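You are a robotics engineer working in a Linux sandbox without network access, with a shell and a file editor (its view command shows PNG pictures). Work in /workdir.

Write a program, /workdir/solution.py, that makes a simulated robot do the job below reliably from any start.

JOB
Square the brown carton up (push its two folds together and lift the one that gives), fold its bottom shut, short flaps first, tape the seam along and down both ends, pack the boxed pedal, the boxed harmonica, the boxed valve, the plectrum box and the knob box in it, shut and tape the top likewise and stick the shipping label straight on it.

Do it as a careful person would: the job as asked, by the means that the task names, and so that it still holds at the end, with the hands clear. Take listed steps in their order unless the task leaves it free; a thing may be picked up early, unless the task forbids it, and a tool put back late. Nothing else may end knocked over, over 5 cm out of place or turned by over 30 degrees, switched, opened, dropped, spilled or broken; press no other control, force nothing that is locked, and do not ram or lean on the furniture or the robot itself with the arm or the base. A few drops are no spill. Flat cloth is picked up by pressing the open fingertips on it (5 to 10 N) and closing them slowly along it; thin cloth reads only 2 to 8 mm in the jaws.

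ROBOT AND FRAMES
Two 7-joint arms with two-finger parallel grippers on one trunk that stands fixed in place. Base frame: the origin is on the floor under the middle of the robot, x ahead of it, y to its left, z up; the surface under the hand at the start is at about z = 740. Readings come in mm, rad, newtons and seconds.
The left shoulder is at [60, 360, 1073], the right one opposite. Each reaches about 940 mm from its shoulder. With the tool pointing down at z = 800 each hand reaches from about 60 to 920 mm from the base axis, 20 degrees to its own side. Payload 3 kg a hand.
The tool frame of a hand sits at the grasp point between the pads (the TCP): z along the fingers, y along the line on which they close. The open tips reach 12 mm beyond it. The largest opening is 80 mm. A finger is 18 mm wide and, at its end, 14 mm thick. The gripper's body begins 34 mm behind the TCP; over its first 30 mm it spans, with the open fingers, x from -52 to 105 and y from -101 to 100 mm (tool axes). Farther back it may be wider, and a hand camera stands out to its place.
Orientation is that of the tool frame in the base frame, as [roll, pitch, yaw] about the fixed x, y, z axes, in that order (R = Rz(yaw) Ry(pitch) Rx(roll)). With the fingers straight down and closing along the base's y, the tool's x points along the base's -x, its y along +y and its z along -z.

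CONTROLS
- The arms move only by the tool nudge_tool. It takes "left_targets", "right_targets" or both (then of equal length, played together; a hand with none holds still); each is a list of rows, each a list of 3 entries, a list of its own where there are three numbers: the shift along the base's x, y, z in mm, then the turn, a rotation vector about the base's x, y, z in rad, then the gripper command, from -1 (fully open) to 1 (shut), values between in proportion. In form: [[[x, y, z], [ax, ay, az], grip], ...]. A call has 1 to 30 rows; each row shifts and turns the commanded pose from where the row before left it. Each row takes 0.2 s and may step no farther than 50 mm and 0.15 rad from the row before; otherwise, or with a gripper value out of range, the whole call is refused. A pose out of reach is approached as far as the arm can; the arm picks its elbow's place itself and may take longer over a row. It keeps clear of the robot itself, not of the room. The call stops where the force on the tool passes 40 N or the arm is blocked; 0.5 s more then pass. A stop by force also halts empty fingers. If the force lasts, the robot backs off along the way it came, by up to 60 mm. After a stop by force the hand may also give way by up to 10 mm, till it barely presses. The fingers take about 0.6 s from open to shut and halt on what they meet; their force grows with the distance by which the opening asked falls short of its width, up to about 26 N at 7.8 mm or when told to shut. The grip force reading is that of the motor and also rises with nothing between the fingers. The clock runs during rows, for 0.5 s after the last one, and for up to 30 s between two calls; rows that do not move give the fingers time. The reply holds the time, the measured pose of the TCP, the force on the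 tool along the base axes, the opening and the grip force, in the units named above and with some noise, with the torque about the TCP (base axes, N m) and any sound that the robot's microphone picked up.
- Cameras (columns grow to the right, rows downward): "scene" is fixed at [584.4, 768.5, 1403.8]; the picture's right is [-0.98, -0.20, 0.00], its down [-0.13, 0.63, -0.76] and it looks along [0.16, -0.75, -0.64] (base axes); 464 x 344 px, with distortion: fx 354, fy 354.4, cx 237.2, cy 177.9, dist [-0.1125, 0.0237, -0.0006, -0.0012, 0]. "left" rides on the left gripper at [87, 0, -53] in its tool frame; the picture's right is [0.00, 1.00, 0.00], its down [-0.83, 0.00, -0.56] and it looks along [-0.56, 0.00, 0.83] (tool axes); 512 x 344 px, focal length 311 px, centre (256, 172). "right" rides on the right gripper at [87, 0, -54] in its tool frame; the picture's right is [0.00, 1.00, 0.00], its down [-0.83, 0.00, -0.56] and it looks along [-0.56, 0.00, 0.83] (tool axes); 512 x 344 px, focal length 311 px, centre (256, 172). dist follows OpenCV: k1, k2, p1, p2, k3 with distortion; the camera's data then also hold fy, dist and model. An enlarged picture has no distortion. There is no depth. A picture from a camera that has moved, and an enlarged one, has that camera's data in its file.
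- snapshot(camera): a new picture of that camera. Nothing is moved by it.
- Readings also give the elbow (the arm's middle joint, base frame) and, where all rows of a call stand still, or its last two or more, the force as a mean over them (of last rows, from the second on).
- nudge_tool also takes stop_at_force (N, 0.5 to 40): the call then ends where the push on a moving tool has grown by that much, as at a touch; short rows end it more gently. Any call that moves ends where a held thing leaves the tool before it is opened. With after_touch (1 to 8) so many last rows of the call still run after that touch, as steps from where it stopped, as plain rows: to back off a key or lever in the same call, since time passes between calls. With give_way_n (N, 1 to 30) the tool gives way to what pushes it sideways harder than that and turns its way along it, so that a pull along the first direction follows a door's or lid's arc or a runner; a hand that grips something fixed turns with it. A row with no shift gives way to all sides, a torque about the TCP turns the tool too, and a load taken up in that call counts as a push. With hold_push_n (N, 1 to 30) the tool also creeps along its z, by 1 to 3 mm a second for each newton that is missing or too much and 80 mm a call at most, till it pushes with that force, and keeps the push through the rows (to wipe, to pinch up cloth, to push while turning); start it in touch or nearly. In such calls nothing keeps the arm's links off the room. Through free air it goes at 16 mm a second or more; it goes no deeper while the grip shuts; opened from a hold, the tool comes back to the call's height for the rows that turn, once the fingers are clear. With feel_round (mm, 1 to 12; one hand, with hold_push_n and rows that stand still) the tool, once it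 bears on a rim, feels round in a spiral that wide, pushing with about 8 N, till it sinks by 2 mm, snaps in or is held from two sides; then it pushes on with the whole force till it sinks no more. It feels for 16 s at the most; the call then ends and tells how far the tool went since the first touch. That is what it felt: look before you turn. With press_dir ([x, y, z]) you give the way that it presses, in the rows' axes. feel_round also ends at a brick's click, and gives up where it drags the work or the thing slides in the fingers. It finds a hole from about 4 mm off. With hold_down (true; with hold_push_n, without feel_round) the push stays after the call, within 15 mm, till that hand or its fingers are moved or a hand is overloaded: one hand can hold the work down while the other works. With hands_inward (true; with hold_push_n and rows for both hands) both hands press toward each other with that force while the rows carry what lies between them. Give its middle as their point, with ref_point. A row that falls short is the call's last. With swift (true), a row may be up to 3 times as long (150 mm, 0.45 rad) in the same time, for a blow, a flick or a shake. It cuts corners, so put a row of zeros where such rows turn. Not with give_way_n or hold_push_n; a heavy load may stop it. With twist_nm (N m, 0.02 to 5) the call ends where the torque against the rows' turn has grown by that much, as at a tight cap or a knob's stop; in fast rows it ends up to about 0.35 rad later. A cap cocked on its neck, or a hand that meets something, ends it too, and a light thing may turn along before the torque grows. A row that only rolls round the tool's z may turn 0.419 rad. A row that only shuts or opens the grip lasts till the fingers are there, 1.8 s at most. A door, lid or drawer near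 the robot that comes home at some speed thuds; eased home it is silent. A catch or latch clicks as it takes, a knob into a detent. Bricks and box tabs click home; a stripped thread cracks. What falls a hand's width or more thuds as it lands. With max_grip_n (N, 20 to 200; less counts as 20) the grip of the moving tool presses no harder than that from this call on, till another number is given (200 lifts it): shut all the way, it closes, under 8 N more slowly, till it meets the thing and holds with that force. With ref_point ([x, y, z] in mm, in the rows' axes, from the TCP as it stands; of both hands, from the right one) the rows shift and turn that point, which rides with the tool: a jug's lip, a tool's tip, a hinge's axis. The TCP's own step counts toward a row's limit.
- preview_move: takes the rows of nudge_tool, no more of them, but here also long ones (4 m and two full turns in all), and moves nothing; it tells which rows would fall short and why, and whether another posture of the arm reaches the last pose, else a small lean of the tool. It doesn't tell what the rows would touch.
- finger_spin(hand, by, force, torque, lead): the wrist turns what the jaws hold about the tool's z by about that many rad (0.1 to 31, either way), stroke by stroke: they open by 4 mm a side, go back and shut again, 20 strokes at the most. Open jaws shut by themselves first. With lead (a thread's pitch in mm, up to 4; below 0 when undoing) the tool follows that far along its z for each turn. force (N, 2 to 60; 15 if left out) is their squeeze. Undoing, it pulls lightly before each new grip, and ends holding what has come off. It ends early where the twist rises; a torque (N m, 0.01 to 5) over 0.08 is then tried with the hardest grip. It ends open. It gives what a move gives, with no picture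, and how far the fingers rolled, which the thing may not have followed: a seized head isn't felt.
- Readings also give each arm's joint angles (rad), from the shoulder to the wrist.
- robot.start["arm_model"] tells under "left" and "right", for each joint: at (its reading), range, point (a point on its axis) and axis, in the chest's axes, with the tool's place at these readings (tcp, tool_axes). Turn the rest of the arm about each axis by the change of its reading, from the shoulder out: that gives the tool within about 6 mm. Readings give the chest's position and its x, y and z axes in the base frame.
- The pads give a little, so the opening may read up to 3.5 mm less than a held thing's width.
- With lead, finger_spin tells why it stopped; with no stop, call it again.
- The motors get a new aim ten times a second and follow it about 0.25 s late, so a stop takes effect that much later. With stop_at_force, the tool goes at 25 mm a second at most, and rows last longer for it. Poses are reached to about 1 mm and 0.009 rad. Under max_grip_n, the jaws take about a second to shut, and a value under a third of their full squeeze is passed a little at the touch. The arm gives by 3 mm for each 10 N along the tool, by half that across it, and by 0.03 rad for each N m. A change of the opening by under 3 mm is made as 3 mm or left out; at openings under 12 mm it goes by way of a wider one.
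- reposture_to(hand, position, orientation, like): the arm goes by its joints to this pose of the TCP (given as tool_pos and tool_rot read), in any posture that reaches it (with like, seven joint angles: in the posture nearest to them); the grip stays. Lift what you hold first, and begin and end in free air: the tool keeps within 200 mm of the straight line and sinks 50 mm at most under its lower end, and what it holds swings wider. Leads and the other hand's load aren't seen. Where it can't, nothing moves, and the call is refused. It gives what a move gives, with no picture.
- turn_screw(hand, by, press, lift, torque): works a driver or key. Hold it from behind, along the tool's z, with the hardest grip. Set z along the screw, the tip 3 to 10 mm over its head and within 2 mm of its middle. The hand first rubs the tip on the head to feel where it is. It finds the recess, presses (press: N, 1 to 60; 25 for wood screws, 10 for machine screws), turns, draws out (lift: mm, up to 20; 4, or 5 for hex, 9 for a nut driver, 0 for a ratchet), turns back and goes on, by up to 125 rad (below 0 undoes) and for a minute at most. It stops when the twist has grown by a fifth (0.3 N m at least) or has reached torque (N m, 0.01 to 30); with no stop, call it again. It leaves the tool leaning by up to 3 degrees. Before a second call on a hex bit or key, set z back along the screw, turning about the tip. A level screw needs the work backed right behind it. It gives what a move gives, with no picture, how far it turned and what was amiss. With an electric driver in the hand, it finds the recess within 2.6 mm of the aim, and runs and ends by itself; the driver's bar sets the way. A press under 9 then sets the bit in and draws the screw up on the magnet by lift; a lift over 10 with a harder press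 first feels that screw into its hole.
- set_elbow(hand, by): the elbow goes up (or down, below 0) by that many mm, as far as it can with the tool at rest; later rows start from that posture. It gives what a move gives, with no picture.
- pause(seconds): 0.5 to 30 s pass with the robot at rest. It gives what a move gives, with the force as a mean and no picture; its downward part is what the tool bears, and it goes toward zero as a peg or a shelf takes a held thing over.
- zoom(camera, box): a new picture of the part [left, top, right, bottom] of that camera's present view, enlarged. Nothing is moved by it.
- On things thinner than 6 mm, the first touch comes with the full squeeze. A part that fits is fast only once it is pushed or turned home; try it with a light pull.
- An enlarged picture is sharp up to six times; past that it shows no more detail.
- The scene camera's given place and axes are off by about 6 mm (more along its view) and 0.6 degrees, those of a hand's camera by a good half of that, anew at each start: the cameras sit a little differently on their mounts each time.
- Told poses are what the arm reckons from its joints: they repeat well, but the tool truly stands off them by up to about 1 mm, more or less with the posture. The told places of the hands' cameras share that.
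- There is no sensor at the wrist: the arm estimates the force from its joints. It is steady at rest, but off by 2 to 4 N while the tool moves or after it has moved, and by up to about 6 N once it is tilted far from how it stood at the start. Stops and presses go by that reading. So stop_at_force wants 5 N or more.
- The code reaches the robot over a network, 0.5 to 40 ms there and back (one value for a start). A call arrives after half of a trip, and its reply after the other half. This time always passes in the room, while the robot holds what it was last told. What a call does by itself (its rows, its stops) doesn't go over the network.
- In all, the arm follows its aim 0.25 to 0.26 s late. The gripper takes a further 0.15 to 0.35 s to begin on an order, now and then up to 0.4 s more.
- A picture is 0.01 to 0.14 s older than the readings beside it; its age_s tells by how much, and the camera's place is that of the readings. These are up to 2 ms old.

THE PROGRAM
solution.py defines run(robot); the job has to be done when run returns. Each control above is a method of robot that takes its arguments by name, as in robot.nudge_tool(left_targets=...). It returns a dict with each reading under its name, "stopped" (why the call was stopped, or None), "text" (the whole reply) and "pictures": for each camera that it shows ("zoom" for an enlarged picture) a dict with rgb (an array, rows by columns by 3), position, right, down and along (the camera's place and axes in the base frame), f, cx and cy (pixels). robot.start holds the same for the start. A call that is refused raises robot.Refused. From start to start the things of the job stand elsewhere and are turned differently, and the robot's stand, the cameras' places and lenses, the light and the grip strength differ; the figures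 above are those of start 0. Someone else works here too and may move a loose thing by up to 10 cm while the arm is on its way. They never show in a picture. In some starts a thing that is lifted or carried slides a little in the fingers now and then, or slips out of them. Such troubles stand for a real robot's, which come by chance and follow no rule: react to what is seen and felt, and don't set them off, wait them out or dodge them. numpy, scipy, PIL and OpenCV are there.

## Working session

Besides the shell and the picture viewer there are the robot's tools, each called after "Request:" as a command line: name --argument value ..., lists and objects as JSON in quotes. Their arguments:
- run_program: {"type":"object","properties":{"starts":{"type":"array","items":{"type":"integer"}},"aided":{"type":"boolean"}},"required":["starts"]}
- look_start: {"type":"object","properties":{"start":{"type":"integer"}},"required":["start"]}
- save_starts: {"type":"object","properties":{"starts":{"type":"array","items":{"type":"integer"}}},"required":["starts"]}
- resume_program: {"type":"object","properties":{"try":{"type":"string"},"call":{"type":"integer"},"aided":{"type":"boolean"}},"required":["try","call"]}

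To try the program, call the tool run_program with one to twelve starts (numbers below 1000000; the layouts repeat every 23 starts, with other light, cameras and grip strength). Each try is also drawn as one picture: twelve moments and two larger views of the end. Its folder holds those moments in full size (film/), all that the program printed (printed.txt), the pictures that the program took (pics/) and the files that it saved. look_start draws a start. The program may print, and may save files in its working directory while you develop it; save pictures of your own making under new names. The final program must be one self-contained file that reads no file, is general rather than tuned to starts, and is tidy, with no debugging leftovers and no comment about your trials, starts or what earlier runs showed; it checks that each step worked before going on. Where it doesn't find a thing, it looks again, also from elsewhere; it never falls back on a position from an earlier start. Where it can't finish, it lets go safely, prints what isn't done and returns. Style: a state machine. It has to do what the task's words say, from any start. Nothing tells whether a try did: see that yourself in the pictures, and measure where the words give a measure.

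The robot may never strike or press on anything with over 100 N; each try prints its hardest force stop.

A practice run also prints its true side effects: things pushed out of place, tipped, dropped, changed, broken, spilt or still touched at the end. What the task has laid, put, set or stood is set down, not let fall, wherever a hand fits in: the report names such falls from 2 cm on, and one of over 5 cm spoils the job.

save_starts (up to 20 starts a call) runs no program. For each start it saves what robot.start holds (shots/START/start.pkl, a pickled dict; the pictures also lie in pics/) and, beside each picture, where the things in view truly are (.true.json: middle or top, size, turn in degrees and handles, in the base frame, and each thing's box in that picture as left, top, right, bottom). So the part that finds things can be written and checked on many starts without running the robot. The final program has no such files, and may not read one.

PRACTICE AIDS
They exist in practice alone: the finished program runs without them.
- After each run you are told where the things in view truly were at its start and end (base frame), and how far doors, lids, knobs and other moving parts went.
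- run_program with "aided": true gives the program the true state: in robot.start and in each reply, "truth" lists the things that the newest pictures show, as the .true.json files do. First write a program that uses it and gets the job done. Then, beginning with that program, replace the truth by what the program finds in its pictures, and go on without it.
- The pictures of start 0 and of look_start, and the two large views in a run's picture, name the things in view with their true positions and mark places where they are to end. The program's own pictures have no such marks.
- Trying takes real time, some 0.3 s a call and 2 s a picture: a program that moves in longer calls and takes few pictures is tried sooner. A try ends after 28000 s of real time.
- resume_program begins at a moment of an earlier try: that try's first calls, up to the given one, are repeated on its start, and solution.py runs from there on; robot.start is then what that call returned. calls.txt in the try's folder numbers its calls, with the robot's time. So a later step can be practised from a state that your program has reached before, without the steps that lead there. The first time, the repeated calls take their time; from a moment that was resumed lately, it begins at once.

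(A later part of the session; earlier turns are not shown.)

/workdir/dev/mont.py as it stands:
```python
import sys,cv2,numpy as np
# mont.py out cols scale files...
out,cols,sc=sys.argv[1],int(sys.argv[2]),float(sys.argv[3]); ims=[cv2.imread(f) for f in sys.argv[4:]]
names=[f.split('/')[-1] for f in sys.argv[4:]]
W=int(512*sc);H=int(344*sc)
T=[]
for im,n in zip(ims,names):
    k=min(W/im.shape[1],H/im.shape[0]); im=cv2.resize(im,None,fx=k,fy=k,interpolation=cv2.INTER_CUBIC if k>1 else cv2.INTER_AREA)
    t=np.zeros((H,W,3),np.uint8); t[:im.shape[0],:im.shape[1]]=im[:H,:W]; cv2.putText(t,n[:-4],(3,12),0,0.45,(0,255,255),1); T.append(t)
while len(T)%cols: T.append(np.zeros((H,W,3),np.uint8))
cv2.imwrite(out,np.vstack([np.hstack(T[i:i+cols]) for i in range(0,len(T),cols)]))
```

Request:
run_program --starts '[100,101,102,103,104,105,106,107,108,109,110,111]'

```text
start 100: the program ran to its end; ended at 1562 s after 731 calls; force stops 0; side effects: none; picture: runs/078_start100/film.png
truly, at the start (base frame, mm): brown carton middle [745.0, 68.0, 742.0], turned -89.0 degrees; boxed pedal middle [830.0, 284.0, 764.0], turned -92.0 degrees; brown carton inside top [700.0, 67.0, 818.0], turned -89.0 degrees; boxed harmonica middle [750.0, 286.0, 757.0], turned -92.0 degrees; boxed valve middle [680.0, 288.0, 759.0], turned -92.0 degrees; plectrum box middle [612.0, 332.0, 756.0], turned -92.0 degrees; knob box middle [609.0, 248.0, 758.0], turned -92.0 degrees; shipping label middle [680.0, -459.0, 815.0], turned -105.0 degrees; brown carton back bottom flap middle [659.0, -84.0, 751.0], turned to 0.0 degrees (shut 90.0, open 0.0); brown carton right bottom flap middle [664.0, -119.0, 744.0], turned to -0.0 degrees (shut 90.0, open 0.0); red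 tape gun middle [696.0, -277.0, 769.0], turned -10.0 degrees; brown carton back wall middle [748.0, -82.0, 751.0], turned to 178.0 degrees (shut 90.0, open 0.0); goods board middle [720.0, 287.0, 744.0], turned -92.0 degrees; brown carton front bottom flap middle [656.0, 66.0, 742.0], turned to 0.0 degrees (shut 90.0, open 0.0); kitchen scale tare button middle [794.0, 595.0, 899.0], slid to -0.0 (shut 0.0, open 2.0); brown carton left bottom flap middle [659.0, 101.0, 748.0], turned to 0.0 degrees (shut 90.0, open 0.0)
truly, at the end (base frame, mm): brown carton middle [651.0, -94.0, 792.0], turned 174.0 degrees; shipping label middle [659.0, 17.0, 845.0], turned -96.0 degrees; cress seedling middle [500.0, -670.0, 913.0], turned 80.0 degrees; label feeder middle [705.0, -466.0, 777.0], turned -105.0 degrees; kitchen scale tare button middle [794.0, 595.0, 899.0], slid to -0.0 (shut 0.0, open 2.0); red tape gun middle [695.0, -275.0, 769.0], turned -11.0 degrees; moisture meter middle [169.0, -668.0, 873.0], turned 170.0 degrees; goods board middle [720.0, 287.0, 744.0], turned -92.0 degrees; heated propagator warmth selector middle [700.0, -771.0, 894.0], turned to 0.0 degrees (shut 0.0, open 150.0)
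truly, parts that move: brown carton back bottom flap turns from 90 (shut) to 0 (open) degrees: 0 at the start, -93.2 to 90.4 on the way, 90 at the end; brown carton right bottom flap turns from 90 (shut) to 0 (open) degrees: -0 at the start, -0 to 142.2 on the way, 89.7 at the end; brown carton back wall turns from 90 (shut) to 0 (open) degrees: 178 at the start, 45 to 178 on the way, 88.6 at the end; brown carton front bottom flap turns from 90 (shut) to 0 (open) degrees: 0 at the start, -93.5 to 90.4 on the way, 90 at the end; kitchen scale tare button slides from 0 (shut) to 2 (open) mm: -0 at the start, -0 to -0 on the way, -0 at the end; brown carton left bottom flap turns from 90 (shut) to 0 (open) degrees: 0 at the start, -0.2 to 150.6 on the way, 89.7 at the end; heated propagator warmth selector turns from 0 (shut) to 150 (open) degrees: 0 at the start, 0 to 0 on the way, 0 at the end; brown carton left wall turns from 90 (shut) to 0 (open) degrees: 2 at the start, 2 to 135 on the way, 91.4 at the end
pick: the plectrum box has been moved
The carton is packed, taped and labelled.

start 101: the program ran to its end; ended at 1732 s after 813 calls; force stops 0; side effects: none; picture: runs/078_start101/film.png
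truly, at the start (base frame, mm): brown carton middle [693.0, 145.0, 742.0], turned -82.0 degrees; boxed pedal middle [851.0, 386.0, 764.0], turned -94.0 degrees; brown carton inside top [648.0, 138.0, 818.0], turned -82.0 degrees; boxed harmonica middle [772.0, 391.0, 757.0], turned -94.0 degrees; boxed valve middle [702.0, 396.0, 759.0], turned -94.0 degrees; plectrum box middle [635.0, 442.0, 756.0], turned -94.0 degrees; knob box middle [629.0, 358.0, 758.0], turned -94.0 degrees; shipping label middle [760.0, -341.0, 815.0], turned -90.0 degrees; brown carton back bottom flap middle [627.0, -16.0, 751.0], turned to 0.0 degrees (shut 90.0, open 0.0); red tape gun middle [705.0, -175.0, 769.0], turned -10.0 degrees; brown carton back wall middle [715.0, -3.0, 751.0], turned to 178.0 degrees (shut 90.0, open 0.0); brown carton front bottom flap middle [605.0, 132.0, 742.0], turned to 0.0 degrees (shut 90.0, open 0.0); goods board middle [742.0, 393.0, 744.0], turned -94.0 degrees; brown carton back top flap middle [802.0, 10.0, 751.0], turned to 0.0 degrees (shut 90.0, open 0.0); brown carton left bottom flap middle [603.0, 167.0, 748.0], turned to 0.0 degrees (shut 90.0, open 0.0); label feeder middle [786.0, -341.0, 777.0], turned -90.0 degrees
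truly, at the end (base frame, mm): brown carton middle [653.0, -60.0, 792.0], turned 176.0 degrees; shipping label middle [660.0, 55.0, 845.0], turned -93.0 degrees; cress seedling middle [500.0, -570.0, 913.0], turned 80.0 degrees; moisture meter middle [169.0, -568.0, 873.0], turned 170.0 degrees; heated propagator warmth selector middle [700.0, -671.0, 894.0], turned to 0.0 degrees (shut 0.0, open 150.0); goods board middle [742.0, 393.0, 744.0], turned -94.0 degrees; label feeder middle [786.0, -341.0, 777.0], turned -90.0 degrees; heated propagator middle [620.0, -810.0, 1069.0], turned 180.0 degrees
truly, parts that move: brown carton back bottom flap turns from 90 (shut) to 0 (open) degrees: 0 at the start, -92.7 to 90.4 on the way, 90 at the end; brown carton back wall turns from 90 (shut) to 0 (open) degrees: 178 at the start, 45 to 178 on the way, 88.3 at the end; brown carton front bottom flap turns from 90 (shut) to 0 (open) degrees: 0 at the start, -93.9 to 90.4 on the way, 90 at the end; brown carton back top flap turns from 90 (shut) to 0 (open) degrees: 0 at the start, -93.2 to 90.3 on the way, 90.2 at the end; brown carton left bottom flap turns from 90 (shut) to 0 (open) degrees: 0 at the start, -0.2 to 151.1 on the way, 89.7 at the end; heated propagator warmth selector turns from 0 (shut) to 150 (open) degrees: 0 at the start, 0 to 0 on the way, 0 at the end; brown carton left wall turns from 90 (shut) to 0 (open) degrees: 2 at the start, 2 to 135 on the way, 91.7 at the end; brown carton front top flap turns from 90 (shut) to 0 (open) degrees: 0 at the start, -94.4 to 90.3 on the way, 90.2 at the end
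tape: stopped in row 5 (right hand): the held thing left the tool; the commanded pose is now the measured one
tape: stopped in row 6 (right hand): the held thing left the tool; the commanded pose is now the measured one
The carton is packed, taped and labelled.

start 102: the program ran to its end; ended at 1524 s after 714 calls; force stops 0; side effects: none; picture: runs/078_start102/film.png
truly, at the start (base frame, mm): brown carton middle [655.0, 58.0, 742.0], turned -83.0 degrees; boxed pedal middle [629.0, 279.0, 764.0], turned 103.0 degrees; brown carton inside top [611.0, 52.0, 818.0], turned -83.0 degrees; boxed harmonica middle [707.0, 296.0, 757.0], turned 103.0 degrees; boxed valve middle [775.0, 312.0, 759.0], turned 103.0 degrees; plectrum box middle [853.0, 286.0, 756.0], turned 103.0 degrees; knob box middle [834.0, 368.0, 758.0], turned 103.0 degrees; shipping label middle [688.0, -456.0, 815.0], turned -96.0 degrees; brown carton back bottom flap middle [586.0, -102.0, 751.0], turned to 0.0 degrees (shut 90.0, open 0.0); brown carton back wall middle [674.0, -91.0, 751.0], turned to 178.0 degrees (shut 90.0, open 0.0); brown carton front bottom flap middle [567.0, 46.0, 742.0], turned to 0.0 degrees (shut 90.0, open 0.0); brown carton left bottom flap middle [567.0, 82.0, 748.0], turned to 0.0 degrees (shut 90.0, open 0.0); red tape gun middle [681.0, -283.0, 769.0], turned 0.0 degrees; brown carton back top flap middle [762.0, -80.0, 751.0], turned to 0.0 degrees (shut 90.0, open 0.0); brown carton left wall middle [651.0, 92.0, 748.0], turned to 2.0 degrees (shut 90.0, open 0.0); brown carton front top flap middle [744.0, 69.0, 742.0], turned to 0.0 degrees (shut 90.0, open 0.0)
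truly, at the end (base frame, mm): brown carton middle [652.0, -97.0, 792.0], turned 174.0 degrees; shipping label middle [664.0, 13.0, 845.0], turned -96.0 degrees; cress seedling middle [500.0, -670.0, 913.0], turned 80.0 degrees; label feeder middle [712.0, -458.0, 777.0], turned -96.0 degrees; kitchen scale tare button middle [794.0, 595.0, 899.0], slid to -0.0 (shut 0.0, open 2.0); red tape gun middle [683.0, -277.0, 769.0], turned 0.0 degrees; moisture meter middle [169.0, -668.0, 873.0], turned 170.0 degrees; goods board middle [736.0, 303.0, 744.0], turned 103.0 degrees
truly, parts that move: brown carton back bottom flap turns from 90 (shut) to 0 (open) degrees: 0 at the start, -93.7 to 90.4 on the way, 90 at the end; brown carton back wall turns from 90 (shut) to 0 (open) degrees: 178 at the start, 45 to 178 on the way, 88.2 at the end; brown carton front bottom flap turns from 90 (shut) to 0 (open) degrees: 0 at the start, -93.6 to 90.4 on the way, 90 at the end; brown carton left bottom flap turns from 90 (shut) to 0 (open) degrees: 0 at the start, -0.2 to 150.2 on the way, 89.7 at the end; brown carton back top flap turns from 90 (shut) to 0 (open) degrees: 0 at the start, -93.1 to 90.3 on the way, 90.2 at the end; brown carton left wall turns from 90 (shut) to 0 (open) degrees: 2 at the start, 2 to 135 on the way, 91.8 at the end; brown carton front top flap turns from 90 (shut) to 0 (open) degrees: 0 at the start, -95.7 to 90.3 on the way, 90.2 at the end; kitchen scale tare button slides from 0 (shut) to 2 (open) mm: -0 at the start, -0 to -0 on the way, -0 at the end
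pick: the knob box has been moved
The carton is packed, taped and labelled.

start 103: the program ran to its end; ended at 1535 s after 721 calls; force stops 0; side effects: none; picture: runs/078_start103/film.png
truly, at the start (base frame, mm): brown carton middle [740.0, 96.0, 742.0], turned -90.0 degrees; boxed pedal middle [858.0, 344.0, 764.0], turned -91.0 degrees; brown carton inside top [695.0, 96.0, 818.0], turned -90.0 degrees; boxed harmonica middle [778.0, 345.0, 757.0], turned -91.0 degrees; boxed valve middle [708.0, 346.0, 759.0], turned -91.0 degrees; plectrum box middle [639.0, 389.0, 756.0], turned -91.0 degrees; knob box middle [638.0, 305.0, 758.0], turned -91.0 degrees; shipping label middle [745.0, -424.0, 815.0], turned -92.0 degrees; brown carton back bottom flap middle [650.0, -54.0, 751.0], turned to 0.0 degrees (shut 90.0, open 0.0); brown carton back wall middle [739.0, -54.0, 751.0], turned to 178.0 degrees (shut 90.0, open 0.0); red tape gun middle [748.0, -232.0, 769.0], turned 0.0 degrees; brown carton front bottom flap middle [651.0, 96.0, 742.0], turned to 0.0 degrees (shut 90.0, open 0.0); brown carton left bottom flap middle [655.0, 131.0, 748.0], turned to 0.0 degrees (shut 90.0, open 0.0); brown carton back top flap middle [828.0, -55.0, 751.0], turned to 0.0 degrees (shut 90.0, open 0.0); brown carton left wall middle [740.0, 131.0, 748.0], turned to 2.0 degrees (shut 90.0, open 0.0); goods board middle [748.0, 346.0, 744.0], turned -91.0 degrees
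truly, at the end (base frame, mm): brown carton middle [664.0, -91.0, 792.0], turned 176.0 degrees; shipping label middle [691.0, 19.0, 845.0], turned -93.0 degrees; cress seedling middle [550.0, -620.0, 913.0], turned 80.0 degrees; label feeder middle [771.0, -425.0, 777.0], turned -92.0 degrees; goods board middle [748.0, 346.0, 744.0], turned -91.0 degrees; heated propagator warmth selector middle [750.0, -721.0, 894.0], turned to 0.0 degrees (shut 0.0, open 150.0); kitchen scale tare button middle [844.0, 645.0, 899.0], slid to -0.0 (shut 0.0, open 2.0)
truly, parts that move: brown carton back bottom flap turns from 90 (shut) to 0 (open) degrees: 0 at the start, -93.7 to 90.4 on the way, 90 at the end; brown carton back wall turns from 90 (shut) to 0 (open) degrees: 178 at the start, 45 to 178 on the way, 88.6 at the end; brown carton front bottom flap turns from 90 (shut) to 0 (open) degrees: 0 at the start, -93.3 to 90.4 on the way, 90 at the end; brown carton left bottom flap turns from 90 (shut) to 0 (open) degrees: 0 at the start, 0 to 151.6 on the way, 89.7 at the end; brown carton back top flap turns from 90 (shut) to 0 (open) degrees: 0 at the start, -93.6 to 90.4 on the way, 90.3 at the end; brown carton left wall turns from 90 (shut) to 0 (open) degrees: 2 at the start, 2 to 135 on the way, 91.4 at the end; kitchen scale tare button slides from 0 (shut) to 2 (open) mm: -0 at the start, -0 to -0 on the way, -0 at the end; brown carton front top flap turns from 90 (shut) to 0 (open) degrees: 0 at the start, -93.4 to 90.4 on the way, 90.2 at the end
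pick: the boxed harmonica has been moved
The carton is packed, taped and labelled.

start 104: the program ran to its end; ended at 1570 s after 730 calls; force stops 0; side effects: none; picture: runs/078_start104/film.png
truly, at the start (base frame, mm): brown carton middle [703.0, -59.0, 742.0], turned -114.0 degrees; boxed pedal middle [820.0, 224.0, 764.0], turned -90.0 degrees; brown carton inside top [662.0, -41.0, 818.0], turned -114.0 degrees; boxed harmonica middle [740.0, 224.0, 757.0], turned -90.0 degrees; boxed valve middle [670.0, 223.0, 759.0], turned -90.0 degrees; plectrum box middle [600.0, 265.0, 756.0], turned -90.0 degrees; knob box middle [600.0, 181.0, 758.0], turned -90.0 degrees; shipping label middle [724.0, -541.0, 815.0], turned -104.0 degrees; brown carton back bottom flap middle [561.0, -161.0, 751.0], turned to 0.0 degrees (shut 90.0, open 0.0); brown carton back wall middle [642.0, -196.0, 751.0], turned to 178.0 degrees (shut 90.0, open 0.0); brown carton back top flap middle [723.0, -232.0, 751.0], turned to 0.0 degrees (shut 90.0, open 0.0); goods board middle [710.0, 224.0, 744.0], turned -90.0 degrees; brown carton front bottom flap middle [621.0, -23.0, 742.0], turned to 0.0 degrees (shut 90.0, open 0.0); brown carton left bottom flap middle [639.0, 7.0, 748.0], turned to 0.0 degrees (shut 90.0, open 0.0); red tape gun middle [720.0, -390.0, 769.0], turned 0.0 degrees; brown carton left wall middle [717.0, -27.0, 748.0], turned to 2.0 degrees (shut 90.0, open 0.0)
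truly, at the end (base frame, mm): brown carton middle [654.0, -153.0, 792.0], turned 174.0 degrees; shipping label middle [678.0, -41.0, 845.0], turned -96.0 degrees; kitchen scale tare button middle [794.0, 495.0, 899.0], slid to -0.0 (shut 0.0, open 2.0); red tape gun middle [717.0, -371.0, 769.0], turned 0.0 degrees; label feeder middle [749.0, -547.0, 777.0], turned -104.0 degrees; brown carton front top flap middle [658.0, -115.0, 843.0], turned to 90.2 degrees (shut 90.0, open 0.0); brown carton right top flap middle [591.0, -70.0, 839.0], turned to 89.9 degrees (shut 90.0, open 0.0); goods board middle [710.0, 224.0, 744.0], turned -90.0 degrees; kitchen scale middle [880.0, 550.0, 889.0], turned -90.0 degrees
truly, parts that move: brown carton back bottom flap turns from 90 (shut) to 0 (open) degrees: 0 at the start, -93.6 to 90.3 on the way, 90 at the end; brown carton back wall turns from 90 (shut) to 0 (open) degrees: 178 at the start, 45 to 178 on the way, 88.8 at the end; brown carton back top flap turns from 90 (shut) to 0 (open) degrees: 0 at the start, -93.3 to 90.3 on the way, 90.2 at the end; brown carton front bottom flap turns from 90 (shut) to 0 (open) degrees: 0 at the start, -93.8 to 90.3 on the way, 90 at the end; brown carton left bottom flap turns from 90 (shut) to 0 (open) degrees: 0 at the start, 0 to 151.2 on the way, 89.7 at the end; brown carton left wall turns from 90 (shut) to 0 (open) degrees: 2 at the start, 2 to 135 on the way, 91.2 at the end; kitchen scale tare button slides from 0 (shut) to 2 (open) mm: -0 at the start, -0 to -0 on the way, -0 at the end; brown carton left top flap turns from 90 (shut) to 0 (open) degrees: 0 at the start, -69.5 to 145 on the way, 89.9 at the end
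The carton is packed, taped and labelled.

start 105: the program ran to its end; ended at 1720 s after 795 calls; force stops 0; side effects: none; picture: runs/078_start105/film.png
truly, at the start (base frame, mm): brown carton middle [734.0, 6.0, 742.0], turned -107.0 degrees; boxed pedal middle [681.0, 239.0, 764.0], turned 97.0 degrees; brown carton inside top [692.0, 19.0, 818.0], turned -107.0 degrees; boxed harmonica middle [760.0, 248.0, 757.0], turned 97.0 degrees; boxed valve middle [830.0, 257.0, 759.0], turned 97.0 degrees; plectrum box middle [904.0, 224.0, 756.0], turned 97.0 degrees; knob box middle [894.0, 307.0, 758.0], turned 97.0 degrees; shipping label middle [704.0, -489.0, 815.0], turned -118.0 degrees; brown carton back bottom flap middle [606.0, -111.0, 751.0], turned to 0.0 degrees (shut 90.0, open 0.0); brown carton back wall middle [691.0, -137.0, 751.0], turned to 178.0 degrees (shut 90.0, open 0.0); brown carton left bottom flap middle [663.0, 65.0, 748.0], turned to 0.0 degrees (shut 90.0, open 0.0); goods board middle [790.0, 252.0, 744.0], turned 97.0 degrees; brown carton front bottom flap middle [649.0, 32.0, 742.0], turned to 0.0 degrees (shut 90.0, open 0.0); brown carton back top flap middle [776.0, -163.0, 751.0], turned to 0.0 degrees (shut 90.0, open 0.0); brown carton left wall middle [744.0, 40.0, 748.0], turned to 2.0 degrees (shut 90.0, open 0.0); red tape gun middle [778.0, -335.0, 769.0], turned -1.0 degrees
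truly, at the end (base frame, mm): brown carton middle [661.0, -104.0, 792.0], turned 176.0 degrees; shipping label middle [686.0, 1.0, 845.0], turned -96.0 degrees; cress seedling middle [550.0, -720.0, 913.0], turned 80.0 degrees; label feeder middle [727.0, -501.0, 777.0], turned -118.0 degrees; kitchen scale tare button middle [844.0, 545.0, 899.0], slid to -0.0 (shut 0.0, open 2.0)
truly, parts that move: brown carton back bottom flap turns from 90 (shut) to 0 (open) degrees: 0 at the start, -93.7 to 90.4 on the way, 90 at the end; brown carton back wall turns from 90 (shut) to 0 (open) degrees: 178 at the start, 45 to 178 on the way, 88.2 at the end; brown carton left bottom flap turns from 90 (shut) to 0 (open) degrees: 0 at the start, -0.2 to 152.2 on the way, 89.7 at the end; brown carton front bottom flap turns from 90 (shut) to 0 (open) degrees: 0 at the start, -93.4 to 90.4 on the way, 90 at the end; brown carton back top flap turns from 90 (shut) to 0 (open) degrees: 0 at the start, -92.8 to 90.3 on the way, 90.3 at the end; brown carton left wall turns from 90 (shut) to 0 (open) degrees: 2 at the start, 2 to 135 on the way, 91.8 at the end; kitchen scale tare button slides from 0 (shut) to 2 (open) mm: -0 at the start, -0 to -0 on the way, -0 at the end; brown carton left top flap turns from 90 (shut) to 0 (open) degrees: 0 at the start, -70.3 to 144.1 on the way, 90 at the end
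pick: the boxed harmonica has been moved
The carton is packed, taped and labelled.

start 106: the program ran to its end; ended at 1965 s after 919 calls; force stops 0; side effects: none; picture: runs/078_start106/film.png
truly, at the start (base frame, mm): brown carton middle [700.0, 70.0, 742.0], turned -90.0 degrees; boxed pedal middle [655.0, 336.0, 764.0], turned 86.0 degrees; brown carton inside top [655.0, 70.0, 818.0], turned -90.0 degrees; boxed harmonica middle [735.0, 329.0, 757.0], turned 86.0 degrees; boxed valve middle [805.0, 324.0, 759.0], turned 86.0 degrees; plectrum box middle [871.0, 276.0, 756.0], turned 86.0 degrees; knob box middle [878.0, 360.0, 758.0], turned 86.0 degrees; shipping label middle [724.0, -450.0, 815.0], turned -90.0 degrees; brown carton back bottom flap middle [611.0, -80.0, 751.0], turned to 0.0 degrees (shut 90.0, open 0.0); brown carton back wall middle [700.0, -80.0, 751.0], turned to 178.0 degrees (shut 90.0, open 0.0); brown carton front bottom flap middle [611.0, 70.0, 742.0], turned to 0.0 degrees (shut 90.0, open 0.0); brown carton left bottom flap middle [615.0, 105.0, 748.0], turned to 0.0 degrees (shut 90.0, open 0.0); brown carton back top flap middle [789.0, -80.0, 751.0], turned to 0.0 degrees (shut 90.0, open 0.0); brown carton left wall middle [700.0, 105.0, 748.0], turned to 2.0 degrees (shut 90.0, open 0.0); red tape gun middle [720.0, -290.0, 769.0], turned 0.0 degrees; brown carton front top flap middle [789.0, 70.0, 742.0], turned to 0.0 degrees (shut 90.0, open 0.0)
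truly, at the end (base frame, mm): brown carton middle [618.0, -86.0, 792.0], turned 172.0 degrees; shipping label middle [635.0, 24.0, 845.0], turned -99.0 degrees; cress seedling middle [500.0, -670.0, 913.0], turned 80.0 degrees; kitchen scale tare button middle [794.0, 595.0, 899.0], slid to -0.0 (shut 0.0, open 2.0); label feeder middle [750.0, -450.0, 777.0], turned -90.0 degrees; red tape gun middle [705.0, -282.0, 769.0], turned 0.0 degrees; moisture meter middle [169.0, -668.0, 873.0], turned 170.0 degrees; goods board middle [765.0, 327.0, 744.0], turned 85.0 degrees
truly, parts that move: brown carton back bottom flap turns from 90 (shut) to 0 (open) degrees: 0 at the start, -92.8 to 90.3 on the way, 90 at the end; brown carton back wall turns from 90 (shut) to 0 (open) degrees: 178 at the start, 45 to 178 on the way, 88.1 at the end; brown carton front bottom flap turns from 90 (shut) to 0 (open) degrees: 0 at the start, -94.6 to 90.3 on the way, 90 at the end; brown carton left bottom flap turns from 90 (shut) to 0 (open) degrees: 0 at the start, 0 to 147.2 on the way, 89.7 at the end; brown carton back top flap turns from 90 (shut) to 0 (open) degrees: 0 at the start, -92 to 90.4 on the way, 90.2 at the end; brown carton left wall turns from 90 (shut) to 0 (open) degrees: 2 at the start, 2 to 135 on the way, 91.9 at the end; brown carton front top flap turns from 90 (shut) to 0 (open) degrees: 0 at the start, -93 to 90.4 on the way, 90.2 at the end; kitchen scale tare button slides from 0 (shut) to 2 (open) mm: -0 at the start, -0 to -0 on the way, -0 at the end
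pick: the plectrum box has been moved
tape: the gun does not sit in the fingers as it should
return_gun: stopped in row 14 (right hand): the held thing left the tool; the commanded pose is now the measured one
tape: stopped in row 6 (right hand): the held thing left the tool; the commanded pose is now the measured one
The carton is packed, taped and labelled.

start 107: the program ran to its end; ended at 1518 s after 708 calls; force stops 0; side effects: none; picture: runs/078_start107/film.png
truly, at the start (base frame, mm): brown carton middle [689.0, 53.0, 742.0], turned -102.0 degrees; boxed pedal middle [814.0, 290.0, 764.0], turned -91.0 degrees; brown carton inside top [645.0, 62.0, 818.0], turned -102.0 degrees; boxed harmonica middle [734.0, 292.0, 757.0], turned -91.0 degrees; boxed valve middle [664.0, 294.0, 759.0], turned -91.0 degrees; plectrum box middle [595.0, 337.0, 756.0], turned -91.0 degrees; knob box middle [593.0, 253.0, 758.0], turned -91.0 degrees; shipping label middle [762.0, -440.0, 815.0], turned -95.0 degrees; brown carton back bottom flap middle [571.0, -76.0, 751.0], turned to 0.0 degrees (shut 90.0, open 0.0); brown carton back wall middle [658.0, -94.0, 751.0], turned to 178.0 degrees (shut 90.0, open 0.0); brown carton front bottom flap middle [602.0, 71.0, 742.0], turned to 0.0 degrees (shut 90.0, open 0.0); brown carton left bottom flap middle [613.0, 104.0, 748.0], turned to 0.0 degrees (shut 90.0, open 0.0); goods board middle [704.0, 293.0, 744.0], turned -91.0 degrees; brown carton back top flap middle [745.0, -112.0, 751.0], turned to 0.0 degrees (shut 90.0, open 0.0); brown carton left wall middle [696.0, 87.0, 748.0], turned to 2.0 degrees (shut 90.0, open 0.0); red tape gun middle [690.0, -287.0, 769.0], turned -2.0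 degrees
truly, at the end (base frame, mm): brown carton middle [653.0, -95.0, 792.0], turned 176.0 degrees; shipping label middle [669.0, 15.0, 845.0], turned -95.0 degrees; cress seedling middle [500.0, -670.0, 913.0], turned 80.0 degrees; red tape gun middle [694.0, -286.0, 769.0], turned -1.0 degrees; goods board middle [704.0, 293.0, 744.0], turned -91.0 degrees; label feeder middle [788.0, -442.0, 777.0], turned -96.0 degrees; moisture meter middle [169.0, -668.0, 873.0], turned 170.0 degrees; heated propagator warmth selector middle [700.0, -771.0, 894.0], turned to 0.0 degrees (shut 0.0, open 150.0)
truly, parts that move: brown carton back bottom flap turns from 90 (shut) to 0 (open) degrees: 0 at the start, -94.2 to 90.4 on the way, 90 at the end; brown carton back wall turns from 90 (shut) to 0 (open) degrees: 178 at the start, 45 to 178 on the way, 88.1 at the end; brown carton front bottom flap turns from 90 (shut) to 0 (open) degrees: 0 at the start, -94 to 90.3 on the way, 90 at the end; brown carton left bottom flap turns from 90 (shut) to 0 (open) degrees: 0 at the start, 0 to 151.4 on the way, 89.7 at the end; brown carton back top flap turns from 90 (shut) to 0 (open) degrees: 0 at the start, -93.2 to 90.3 on the way, 90.3 at the end; brown carton left wall turns from 90 (shut) to 0 (open) degrees: 2 at the start, 2 to 135 on the way, 91.9 at the end; kitchen scale tare button slides from 0 (shut) to 2 (open) mm: -0 at the start, -0 to -0 on the way, -0 at the end; heated propagator warmth selector turns from 0 (shut) to 150 (open) degrees: 0 at the start, 0 to 0 on the way, 0 at the end
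The carton is packed, taped and labelled.

start 108: the program ran to its end; ended at 1527 s after 714 calls; force stops 0; side effects: none; picture: runs/078_start108/film.png
truly, at the start (base frame, mm): brown carton middle [664.0, -42.0, 742.0], turned -95.0 degrees; boxed pedal middle [866.0, 195.0, 764.0], turned -92.0 degrees; brown carton inside top [620.0, -38.0, 818.0], turned -95.0 degrees; boxed harmonica middle [786.0, 199.0, 757.0], turned -92.0 degrees; boxed valve middle [716.0, 202.0, 759.0], turned -92.0 degrees; plectrum box middle [648.0, 247.0, 756.0], turned -92.0 degrees; knob box middle [644.0, 163.0, 758.0], turned -92.0 degrees; shipping label middle [736.0, -565.0, 815.0], turned -82.0 degrees; brown carton back bottom flap middle [563.0, -184.0, 751.0], turned to 0.0 degrees (shut 90.0, open 0.0); brown carton back wall middle [651.0, -191.0, 751.0], turned to 178.0 degrees (shut 90.0, open 0.0); kitchen scale tare button middle [794.0, 495.0, 899.0], slid to -0.0 (shut 0.0, open 2.0); goods board middle [756.0, 200.0, 744.0], turned -92.0 degrees; brown carton front bottom flap middle [576.0, -34.0, 742.0], turned to 0.0 degrees (shut 90.0, open 0.0); brown carton back top flap middle [740.0, -199.0, 751.0], turned to 0.0 degrees (shut 90.0, open 0.0); brown carton left bottom flap middle [583.0, 0.0, 748.0], turned to 0.0 degrees (shut 90.0, open 0.0); red tape gun middle [711.0, -388.0, 769.0], turned -8.0 degrees
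truly, at the end (base frame, mm): brown carton middle [651.0, -150.0, 792.0], turned 174.0 degrees; shipping label middle [662.0, -38.0, 845.0], turned -96.0 degrees; kitchen scale tare button middle [794.0, 495.0, 899.0], slid to -0.0 (shut 0.0, open 2.0); red tape gun middle [716.0, -390.0, 769.0], turned -8.0 degrees; brown carton front top flap middle [655.0, -112.0, 843.0], turned to 90.2 degrees (shut 90.0, open 0.0); label feeder middle [762.0, -561.0, 777.0], turned -82.0 degrees; brown carton right top flap middle [588.0, -68.0, 839.0], turned to 90.9 degrees (shut 90.0, open 0.0); kitchen scale middle [880.0, 550.0, 889.0], turned -90.0 degrees
truly, parts that move: brown carton back bottom flap turns from 90 (shut) to 0 (open) degrees: 0 at the start, -93.2 to 90.4 on the way, 90 at the end; brown carton back wall turns from 90 (shut) to 0 (open) degrees: 178 at the start, 45 to 178 on the way, 88.4 at the end; kitchen scale tare button slides from 0 (shut) to 2 (open) mm: -0 at the start, -0 to -0 on the way, -0 at the end; brown carton front bottom flap turns from 90 (shut) to 0 (open) degrees: 0 at the start, -94.7 to 90.4 on the way, 90 at the end; brown carton back top flap turns from 90 (shut) to 0 (open) degrees: 0 at the start, -93.8 to 90.4 on the way, 90.2 at the end; brown carton left bottom flap turns from 90 (shut) to 0 (open) degrees: 0 at the start, -0.4 to 151.4 on the way, 89.7 at the end; brown carton left wall turns from 90 (shut) to 0 (open) degrees: 2 at the start, 2 to 135 on the way, 91.6 at the end; brown carton left top flap turns from 90 (shut) to 0 (open) degrees: 0 at the start, -71.2 to 142.2 on the way, 89.9 at the end
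The carton is packed, taped and labelled.

start 109: the program ran to its end; ended at 1534 s after 716 calls; force stops 0; side effects: none; picture: runs/078_start109/film.png
truly, at the start (base frame, mm): brown carton middle [700.0, 20.0, 742.0], turned -90.0 degrees; boxed pedal middle [824.0, 274.0, 764.0], turned -89.0 degrees; brown carton inside top [655.0, 20.0, 818.0], turned -90.0 degrees; boxed harmonica middle [744.0, 273.0, 757.0], turned -89.0 degrees; boxed valve middle [674.0, 273.0, 759.0], turned -89.0 degrees; plectrum box middle [604.0, 314.0, 756.0], turned -89.0 degrees; knob box middle [604.0, 230.0, 758.0], turned -89.0 degrees; shipping label middle [724.0, -500.0, 815.0], turned -90.0 degrees; brown carton back wall middle [700.0, -130.0, 751.0], turned to 178.0 degrees (shut 90.0, open 0.0); brown carton back bottom flap middle [611.0, -130.0, 751.0], turned to 0.0 degrees (shut 90.0, open 0.0); goods board middle [714.0, 273.0, 744.0], turned -89.0 degrees; brown carton back top flap middle [789.0, -130.0, 751.0], turned to 0.0 degrees (shut 90.0, open 0.0); brown carton front bottom flap middle [611.0, 20.0, 742.0], turned to 0.0 degrees (shut 90.0, open 0.0); brown carton left bottom flap middle [615.0, 55.0, 748.0], turned to 0.0 degrees (shut 90.0, open 0.0); brown carton left wall middle [700.0, 55.0, 748.0], turned to 2.0 degrees (shut 90.0, open 0.0); red tape gun middle [720.0, -340.0, 769.0], turned 0.0 degrees
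truly, at the end (base frame, mm): brown carton middle [649.0, -101.0, 792.0], turned 174.0 degrees; shipping label middle [670.0, 10.0, 845.0], turned -97.0 degrees; kitchen scale tare button middle [794.0, 545.0, 899.0], slid to -0.0 (shut 0.0, open 2.0); red tape gun middle [706.0, -333.0, 769.0], turned 3.0 degrees; label feeder middle [750.0, -500.0, 777.0], turned -90.0 degrees; goods board middle [714.0, 273.0, 744.0], turned -89.0 degrees
truly, parts that move: brown carton back wall turns from 90 (shut) to 0 (open) degrees: 178 at the start, 45 to 178 on the way, 88.4 at the end; brown carton back bottom flap turns from 90 (shut) to 0 (open) degrees: 0 at the start, -94.7 to 90.4 on the way, 90 at the end; brown carton back top flap turns from 90 (shut) to 0 (open) degrees: 0 at the start, -93.2 to 90.4 on the way, 90.3 at the end; brown carton front bottom flap turns from 90 (shut) to 0 (open) degrees: 0 at the start, -93.7 to 90.4 on the way, 90 at the end; brown carton left bottom flap turns from 90 (shut) to 0 (open) degrees: 0 at the start, -0.1 to 151.6 on the way, 89.7 at the end; brown carton left wall turns from 90 (shut) to 0 (open) degrees: 2 at the start, 2 to 135 on the way, 91.6 at the end; kitchen scale tare button slides from 0 (shut) to 2 (open) mm: -0 at the start, -0 to -0 on the way, -0 at the end; brown carton left top flap turns from 90 (shut) to 0 (open) degrees: 0 at the start, -71 to 143.7 on the way, 89.9 at the end
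The carton is packed, taped and labelled.

start 110: the program ran to its end; ended at 415 s after 179 calls; force stops 0; side effects: none; picture: runs/078_start110/film.png
truly, at the start (base frame, mm): brown carton middle [722.0, 60.0, 742.0], turned -96.0 degrees; boxed pedal middle [824.0, 299.0, 764.0], turned -88.0 degrees; brown carton inside top [678.0, 65.0, 818.0], turned -96.0 degrees; boxed harmonica middle [744.0, 296.0, 757.0], turned -88.0 degrees; boxed valve middle [674.0, 294.0, 759.0], turned -88.0 degrees; plectrum box middle [603.0, 334.0, 756.0], turned -88.0 degrees; knob box middle [605.0, 250.0, 758.0], turned -88.0 degrees; shipping label middle [778.0, -458.0, 815.0], turned -75.0 degrees; brown carton back bottom flap middle [618.0, -79.0, 751.0], turned to 0.0 degrees (shut 90.0, open 0.0); brown carton back wall middle [706.0, -89.0, 751.0], turned to 178.0 degrees (shut 90.0, open 0.0); goods board middle [714.0, 295.0, 744.0], turned -88.0 degrees; red tape gun middle [727.0, -288.0, 769.0], turned 1.0 degrees; brown carton back top flap middle [794.0, -98.0, 751.0], turned to 0.0 degrees (shut 90.0, open 0.0); brown carton left bottom flap middle [642.0, 104.0, 748.0], turned to 0.0 degrees (shut 90.0, open 0.0); brown carton front bottom flap middle [634.0, 70.0, 742.0], turned to 0.0 degrees (shut 90.0, open 0.0); brown carton left wall middle [726.0, 95.0, 748.0], turned to 2.0 degrees (shut 90.0, open 0.0)
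truly, at the end (base frame, mm): brown carton middle [666.0, 74.0, 742.0], turned -91.0 degrees; boxed pedal middle [824.0, 299.0, 764.0], turned -88.0 degrees; brown carton inside top [621.0, 74.0, 819.0], turned -91.0 degrees; boxed harmonica middle [744.0, 296.0, 757.0], turned -88.0 degrees; boxed valve middle [674.0, 294.0, 759.0], turned -88.0 degrees; plectrum box middle [603.0, 334.0, 756.0], turned -88.0 degrees; knob box middle [605.0, 250.0, 758.0], turned -88.0 degrees; shipping label middle [778.0, -458.0, 815.0], turned -75.0 degrees; kitchen scale tare button middle [794.0, 595.0, 899.0], slid to -0.0 (shut 0.0, open 2.0); goods board middle [714.0, 295.0, 744.0], turned -88.0 degrees; red tape gun middle [727.0, -288.0, 769.0], turned 1.0 degrees; label feeder middle [803.0, -452.0, 777.0], turned -75.0 degrees
truly, parts that move: brown carton back bottom flap turns from 90 (shut) to 0 (open) degrees: 0 at the start, 0 to 0.6 on the way, 0.5 at the end; brown carton back wall turns from 90 (shut) to 0 (open) degrees: 178 at the start, 178 to 178 on the way, 178 at the end; brown carton back top flap turns from 90 (shut) to 0 (open) degrees: 0 at the start, 0 to 0.1 on the way, 0.1 at the end; brown carton left bottom flap turns from 90 (shut) to 0 (open) degrees: 0 at the start, 0 to 0.4 on the way, 0.4 at the end; brown carton front bottom flap turns from 90 (shut) to 0 (open) degrees: 0 at the start, 0 to 0.1 on the way, -0 at the end; brown carton left wall turns from 90 (shut) to 0 (open) degrees: 2 at the start, 2 to 2 on the way, 2 at the end; brown carton front top flap turns from 90 (shut) to 0 (open) degrees: 0 at the start, 0 to 0 on the way, 0 at the end; brown carton left top flap turns from 90 (shut) to 0 (open) degrees: 0 at the start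, 0 to 0 on the way, 0 at the end
stand: the carton is not to be seen as it should stand
stand: the carton is not to be seen as it should stand
stand: the carton is not to be seen as it should stand
stand: the carton is not to be seen as it should stand
Not done: stand the carton on end, fold the bottom, tape the bottom, turn the carton upright, pack the boxed pedal, pack the boxed harmonica, pack the boxed valve, pack the plectrum box, pack the knob box, fold the top, tape the top, stick the label on

start 111: the program ran to its end; ended at 1723 s after 816 calls; force stops 0; side effects: none; picture: runs/078_start111/film.png
truly, at the start (base frame, mm): brown carton middle [728.0, 106.0, 742.0], turned -93.0 degrees; boxed pedal middle [837.0, 327.0, 764.0], turned -99.0 degrees; brown carton inside top [683.0, 108.0, 818.0], turned -93.0 degrees; boxed harmonica middle [758.0, 340.0, 757.0], turned -99.0 degrees; boxed valve middle [689.0, 351.0, 759.0], turned -99.0 degrees; plectrum box middle [626.0, 404.0, 756.0], turned -99.0 degrees; knob box middle [613.0, 321.0, 758.0], turned -99.0 degrees; shipping label middle [817.0, -418.0, 815.0], turned -68.0 degrees; brown carton back bottom flap middle [630.0, -39.0, 751.0], turned to 0.0 degrees (shut 90.0, open 0.0); brown carton right bottom flap middle [632.0, -74.0, 744.0], turned to -0.0 degrees (shut 90.0, open 0.0); goods board middle [728.0, 345.0, 744.0], turned -99.0 degrees; brown carton back wall middle [719.0, -44.0, 751.0], turned to 178.0 degrees (shut 90.0, open 0.0); brown carton right wall middle [717.0, -79.0, 744.0], turned to 2.0 degrees (shut 90.0, open 0.0); brown carton left bottom flap middle [645.0, 146.0, 748.0], turned to 0.0 degrees (shut 90.0, open 0.0); brown carton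 front bottom flap middle [639.0, 111.0, 742.0], turned to 0.0 degrees (shut 90.0, open 0.0); red tape gun middle [770.0, -240.0, 769.0], turned 0.0 degrees
truly, at the end (base frame, mm): brown carton middle [653.0, -88.0, 792.0], turned 173.0 degrees; shipping label middle [684.0, 14.0, 845.0], turned -101.0 degrees; cress seedling middle [551.0, -622.0, 913.0], turned 79.0 degrees; goods board middle [728.0, 345.0, 744.0], turned -99.0 degrees; heated propagator warmth selector middle [750.0, -721.0, 894.0], turned to 0.0 degrees (shut 0.0, open 150.0)
truly, parts that move: brown carton back bottom flap turns from 90 (shut) to 0 (open) degrees: 0 at the start, -94.8 to 90.4 on the way, 90 at the end; brown carton right bottom flap turns from 90 (shut) to 0 (open) degrees: -0 at the start, -0 to 142.2 on the way, 89.7 at the end; brown carton back wall turns from 90 (shut) to 0 (open) degrees: 178 at the start, 45 to 178 on the way, 88.2 at the end; brown carton right wall turns from 90 (shut) to 0 (open) degrees: 2 at the start, 2 to 135 on the way, 91.8 at the end; brown carton left bottom flap turns from 90 (shut) to 0 (open) degrees: 0 at the start, -0.2 to 151.8 on the way, 89.7 at the end; brown carton front bottom flap turns from 90 (shut) to 0 (open) degrees: 0 at the start, -92.9 to 90.4 on the way, 90 at the end; kitchen scale tare button slides from 0 (shut) to 2 (open) mm: -0 at the start, -0 to -0 on the way, -0 at the end; brown carton left wall turns from 90 (shut) to 0 (open) degrees: 2 at the start, 2 to 135 on the way, 91.8 at the end
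survey: the flat carton is not to be seen
pick: the plectrum box has been moved
take_label: stopped in row 9 (right hand): the arm was blocked; the commanded pose is now the measured one
stick_label: it found no way there; nothing moved
press_label: the label is not to be seen on the carton
press_label: the label is not to be seen on the carton
press_label: the label is not to be seen on the carton
The carton is packed, taped and labelled.
```

```bash
cd /workdir; cp solution.py solution_078.py; ls runs/078_start110/pics | wc -l; cut -c1-40 runs/078_start110/calls.txt | awk '{printf "%s:%s:%s ", $1,$2,substr($NF,1,4)}' | cut -c1-2400; python3 -c "
from PIL import Image; print(Image.open('runs/078_start110/film.png').size)"
```

```text
100
1:2.9:nudg 2:8.2:nudg 3:9.3:nudg 4:9.3:snap 5:12.4:nudg 6:13.5:nudg 7:13.5:snap 8:16.4:nudg 9:17.6:nudg 10:17.6:snap 11:20.9:nudg 12:22.0:nudg 13:22.0:snap 14:25.6:nudg 15:26.7:nudg 16:26.7:snap 17:30.6:nudg 18:36.6:nudg 19:37.8:nudg 20:37.8:snap 21:40.7:nudg 22:41.8:nudg 23:41.8:snap 24:45.1:nudg 25:46.2:nudg 26:46.2:snap 27:49.7:nudg 28:50.8:nudg 29:50.8:snap 30:52.8:nudg 31:53.9:nudg 32:53.9:snap 33:58.6:nudg 34:63.9:nudg 35:65.0:nudg 36:65.0:snap 37:71.2:nudg 38:72.9:nudg 39:74.5:nudg 40:77.4:nudg 41:79.1:nudg 42:82.6:nudg 43:86.7:nudg 44:87.8:nudg 45:87.8:snap 46:93.7:nudg 47:95.2:nudg 48:97.5:nudg 49:100.2:nudg 50:104.7:nudg 51:113.2:paus 52:116.1:nudg 53:117.6:nudg 54:120.9:nudg 55:124.0:nudg 56:125.8:nudg 57:125.8:snap 58:127.9:nudg 59:129.1:nudg 60:129.1:snap 61:131.9:nudg 62:133.0:nudg 63:133.0:snap 64:135.8:nudg 65:136.9:nudg 66:136.9:snap 67:145.0:nudg 68:149.2:nudg 69:149.9:nudg 70:150.9:nudg 71:151.8:nudg 72:153.6:nudg 73:159.4:nudg 74:163.1:nudg 75:175.6:paus 76:179.7:nudg 77:182.4:nudg 78:186.3:nudg 79:190.2:nudg 80:191.3:nudg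 81:191.3:snap 82:193.5:nudg 83:194.6:nudg 84:194.7:snap 85:198.2:nudg 86:200.1:nudg 87:200.1:snap 88:203.0:nudg 89:204.1:nudg 90:204.1:snap 91:212.1:nudg 92:213.2:nudg 93:213.2:snap 94:215.7:nudg 95:217.6:nudg 96:217.6:snap 97:230.8:nudg 98:232.8:repo 99:236.2:nudg 100:237.3:nudg 101:237.3:snap 102:241.0:nudg 103:243.9:nudg 104:245.0:nudg 105:245.0:snap 106:247.1:nudg 107:248.2:nudg 108:248.2:snap 109:251.1:nudg 110:252.2:nudg 111:252.2:snap 112:255.1:nudg 113:256.2:nudg 114:256.2:snap 115:264.2:nudg 116:265.3:nudg 117:265.3:snap 118:267.1:nudg 119:268.2:nudg 120:268.2:snap 121:284.3:nudg 122:287.2:nudg 123:288.3:nudg 124:288.3:snap 125:291.2:nudg 126:293.1:nudg 127:293.1:snap 128:295.9:nudg 129:297.0:nudg 130:297.0:snap 131:299.9:nudg 132:301.0:nudg 133:301.0:snap 134:310.3:nudg 135:311.4:nudg 136:311.4:snap 137:313.4:nudg 138:314.5:nudg 139:314.5:snap 140:330.1:nudg 141:331.5:repo 142:334.5:nudg 143:335.6:nudg 144:335.6:snap 145:337.9:nudg 146:339.0:nudg 147:339.0:snap 148:341.8:nudg 149:342.9:nudg 150:342.9:snap 151:345.8:nudg 152:346.9:nudg 153:346.9:snap 154:355.5:nudg 155:356.6:nudg 156:356.6:snap 157:358.3:nudg 158:359.4:nudg 159:359.4:snap 160:371.6:nudg 161:374.5:nudg 162:375.6:nudg 163:375.6:snap 164:377.7:nudg 165:378.8:nudg 166:378.8:snap 167:381.6:nudg 168:382.7:nudg 169:382.7:snap 170:385.6:nudg 171:386.7:
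(1280, 1000)
```

View /workdir/runs/078_start110/film.png

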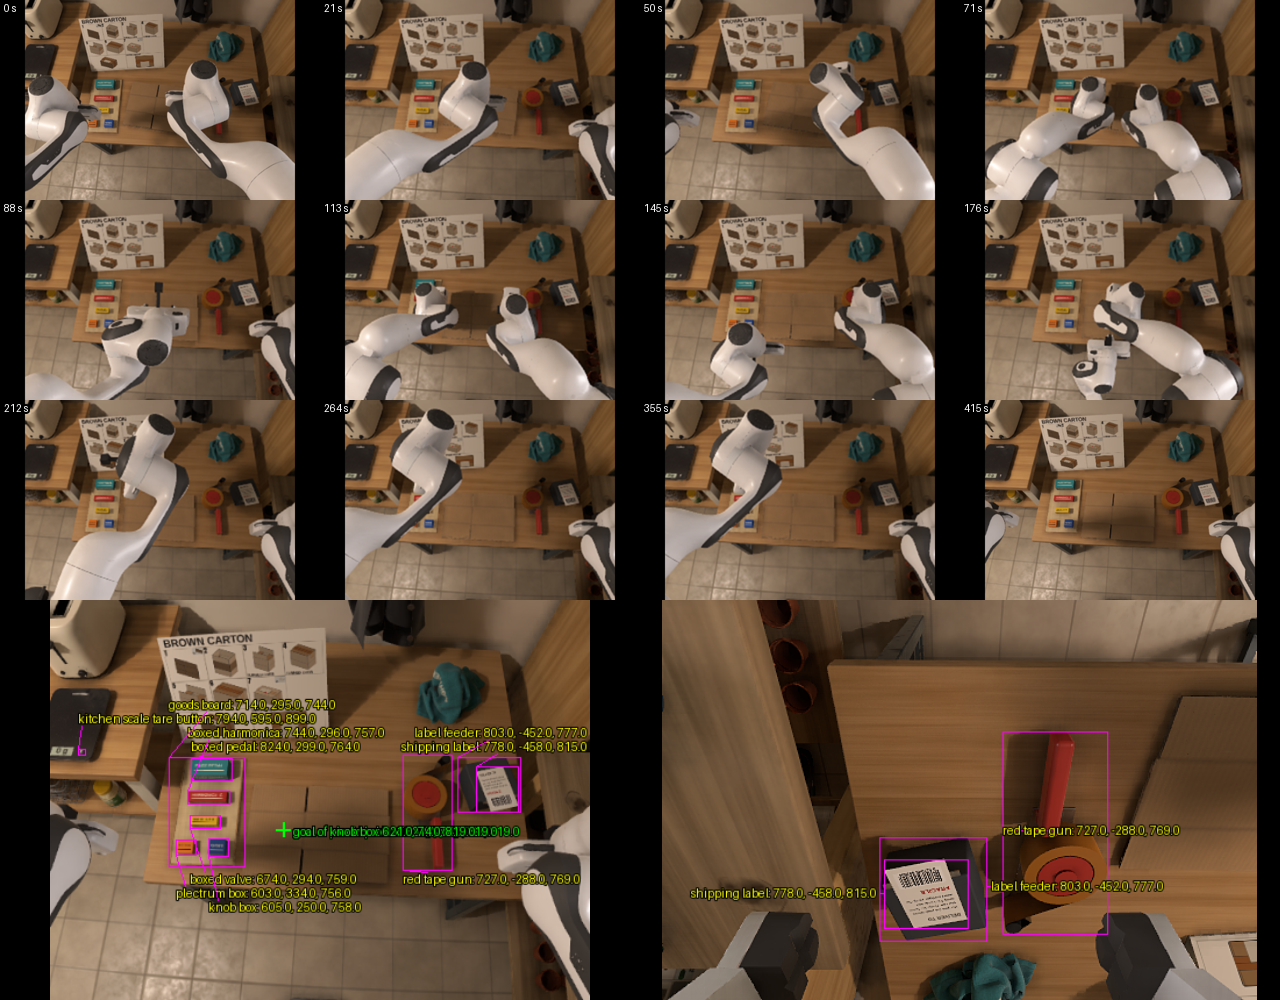

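```bash
cd /workdir; for s in 100 101 102 103 104 105 106 107 108 109 111; do ls runs/078_start$s/pics/*.png | sort -V | tail -1; done | xargs python3 dev/mont.py tmp/m.png 4 0.75
```

```text
(no output)
```

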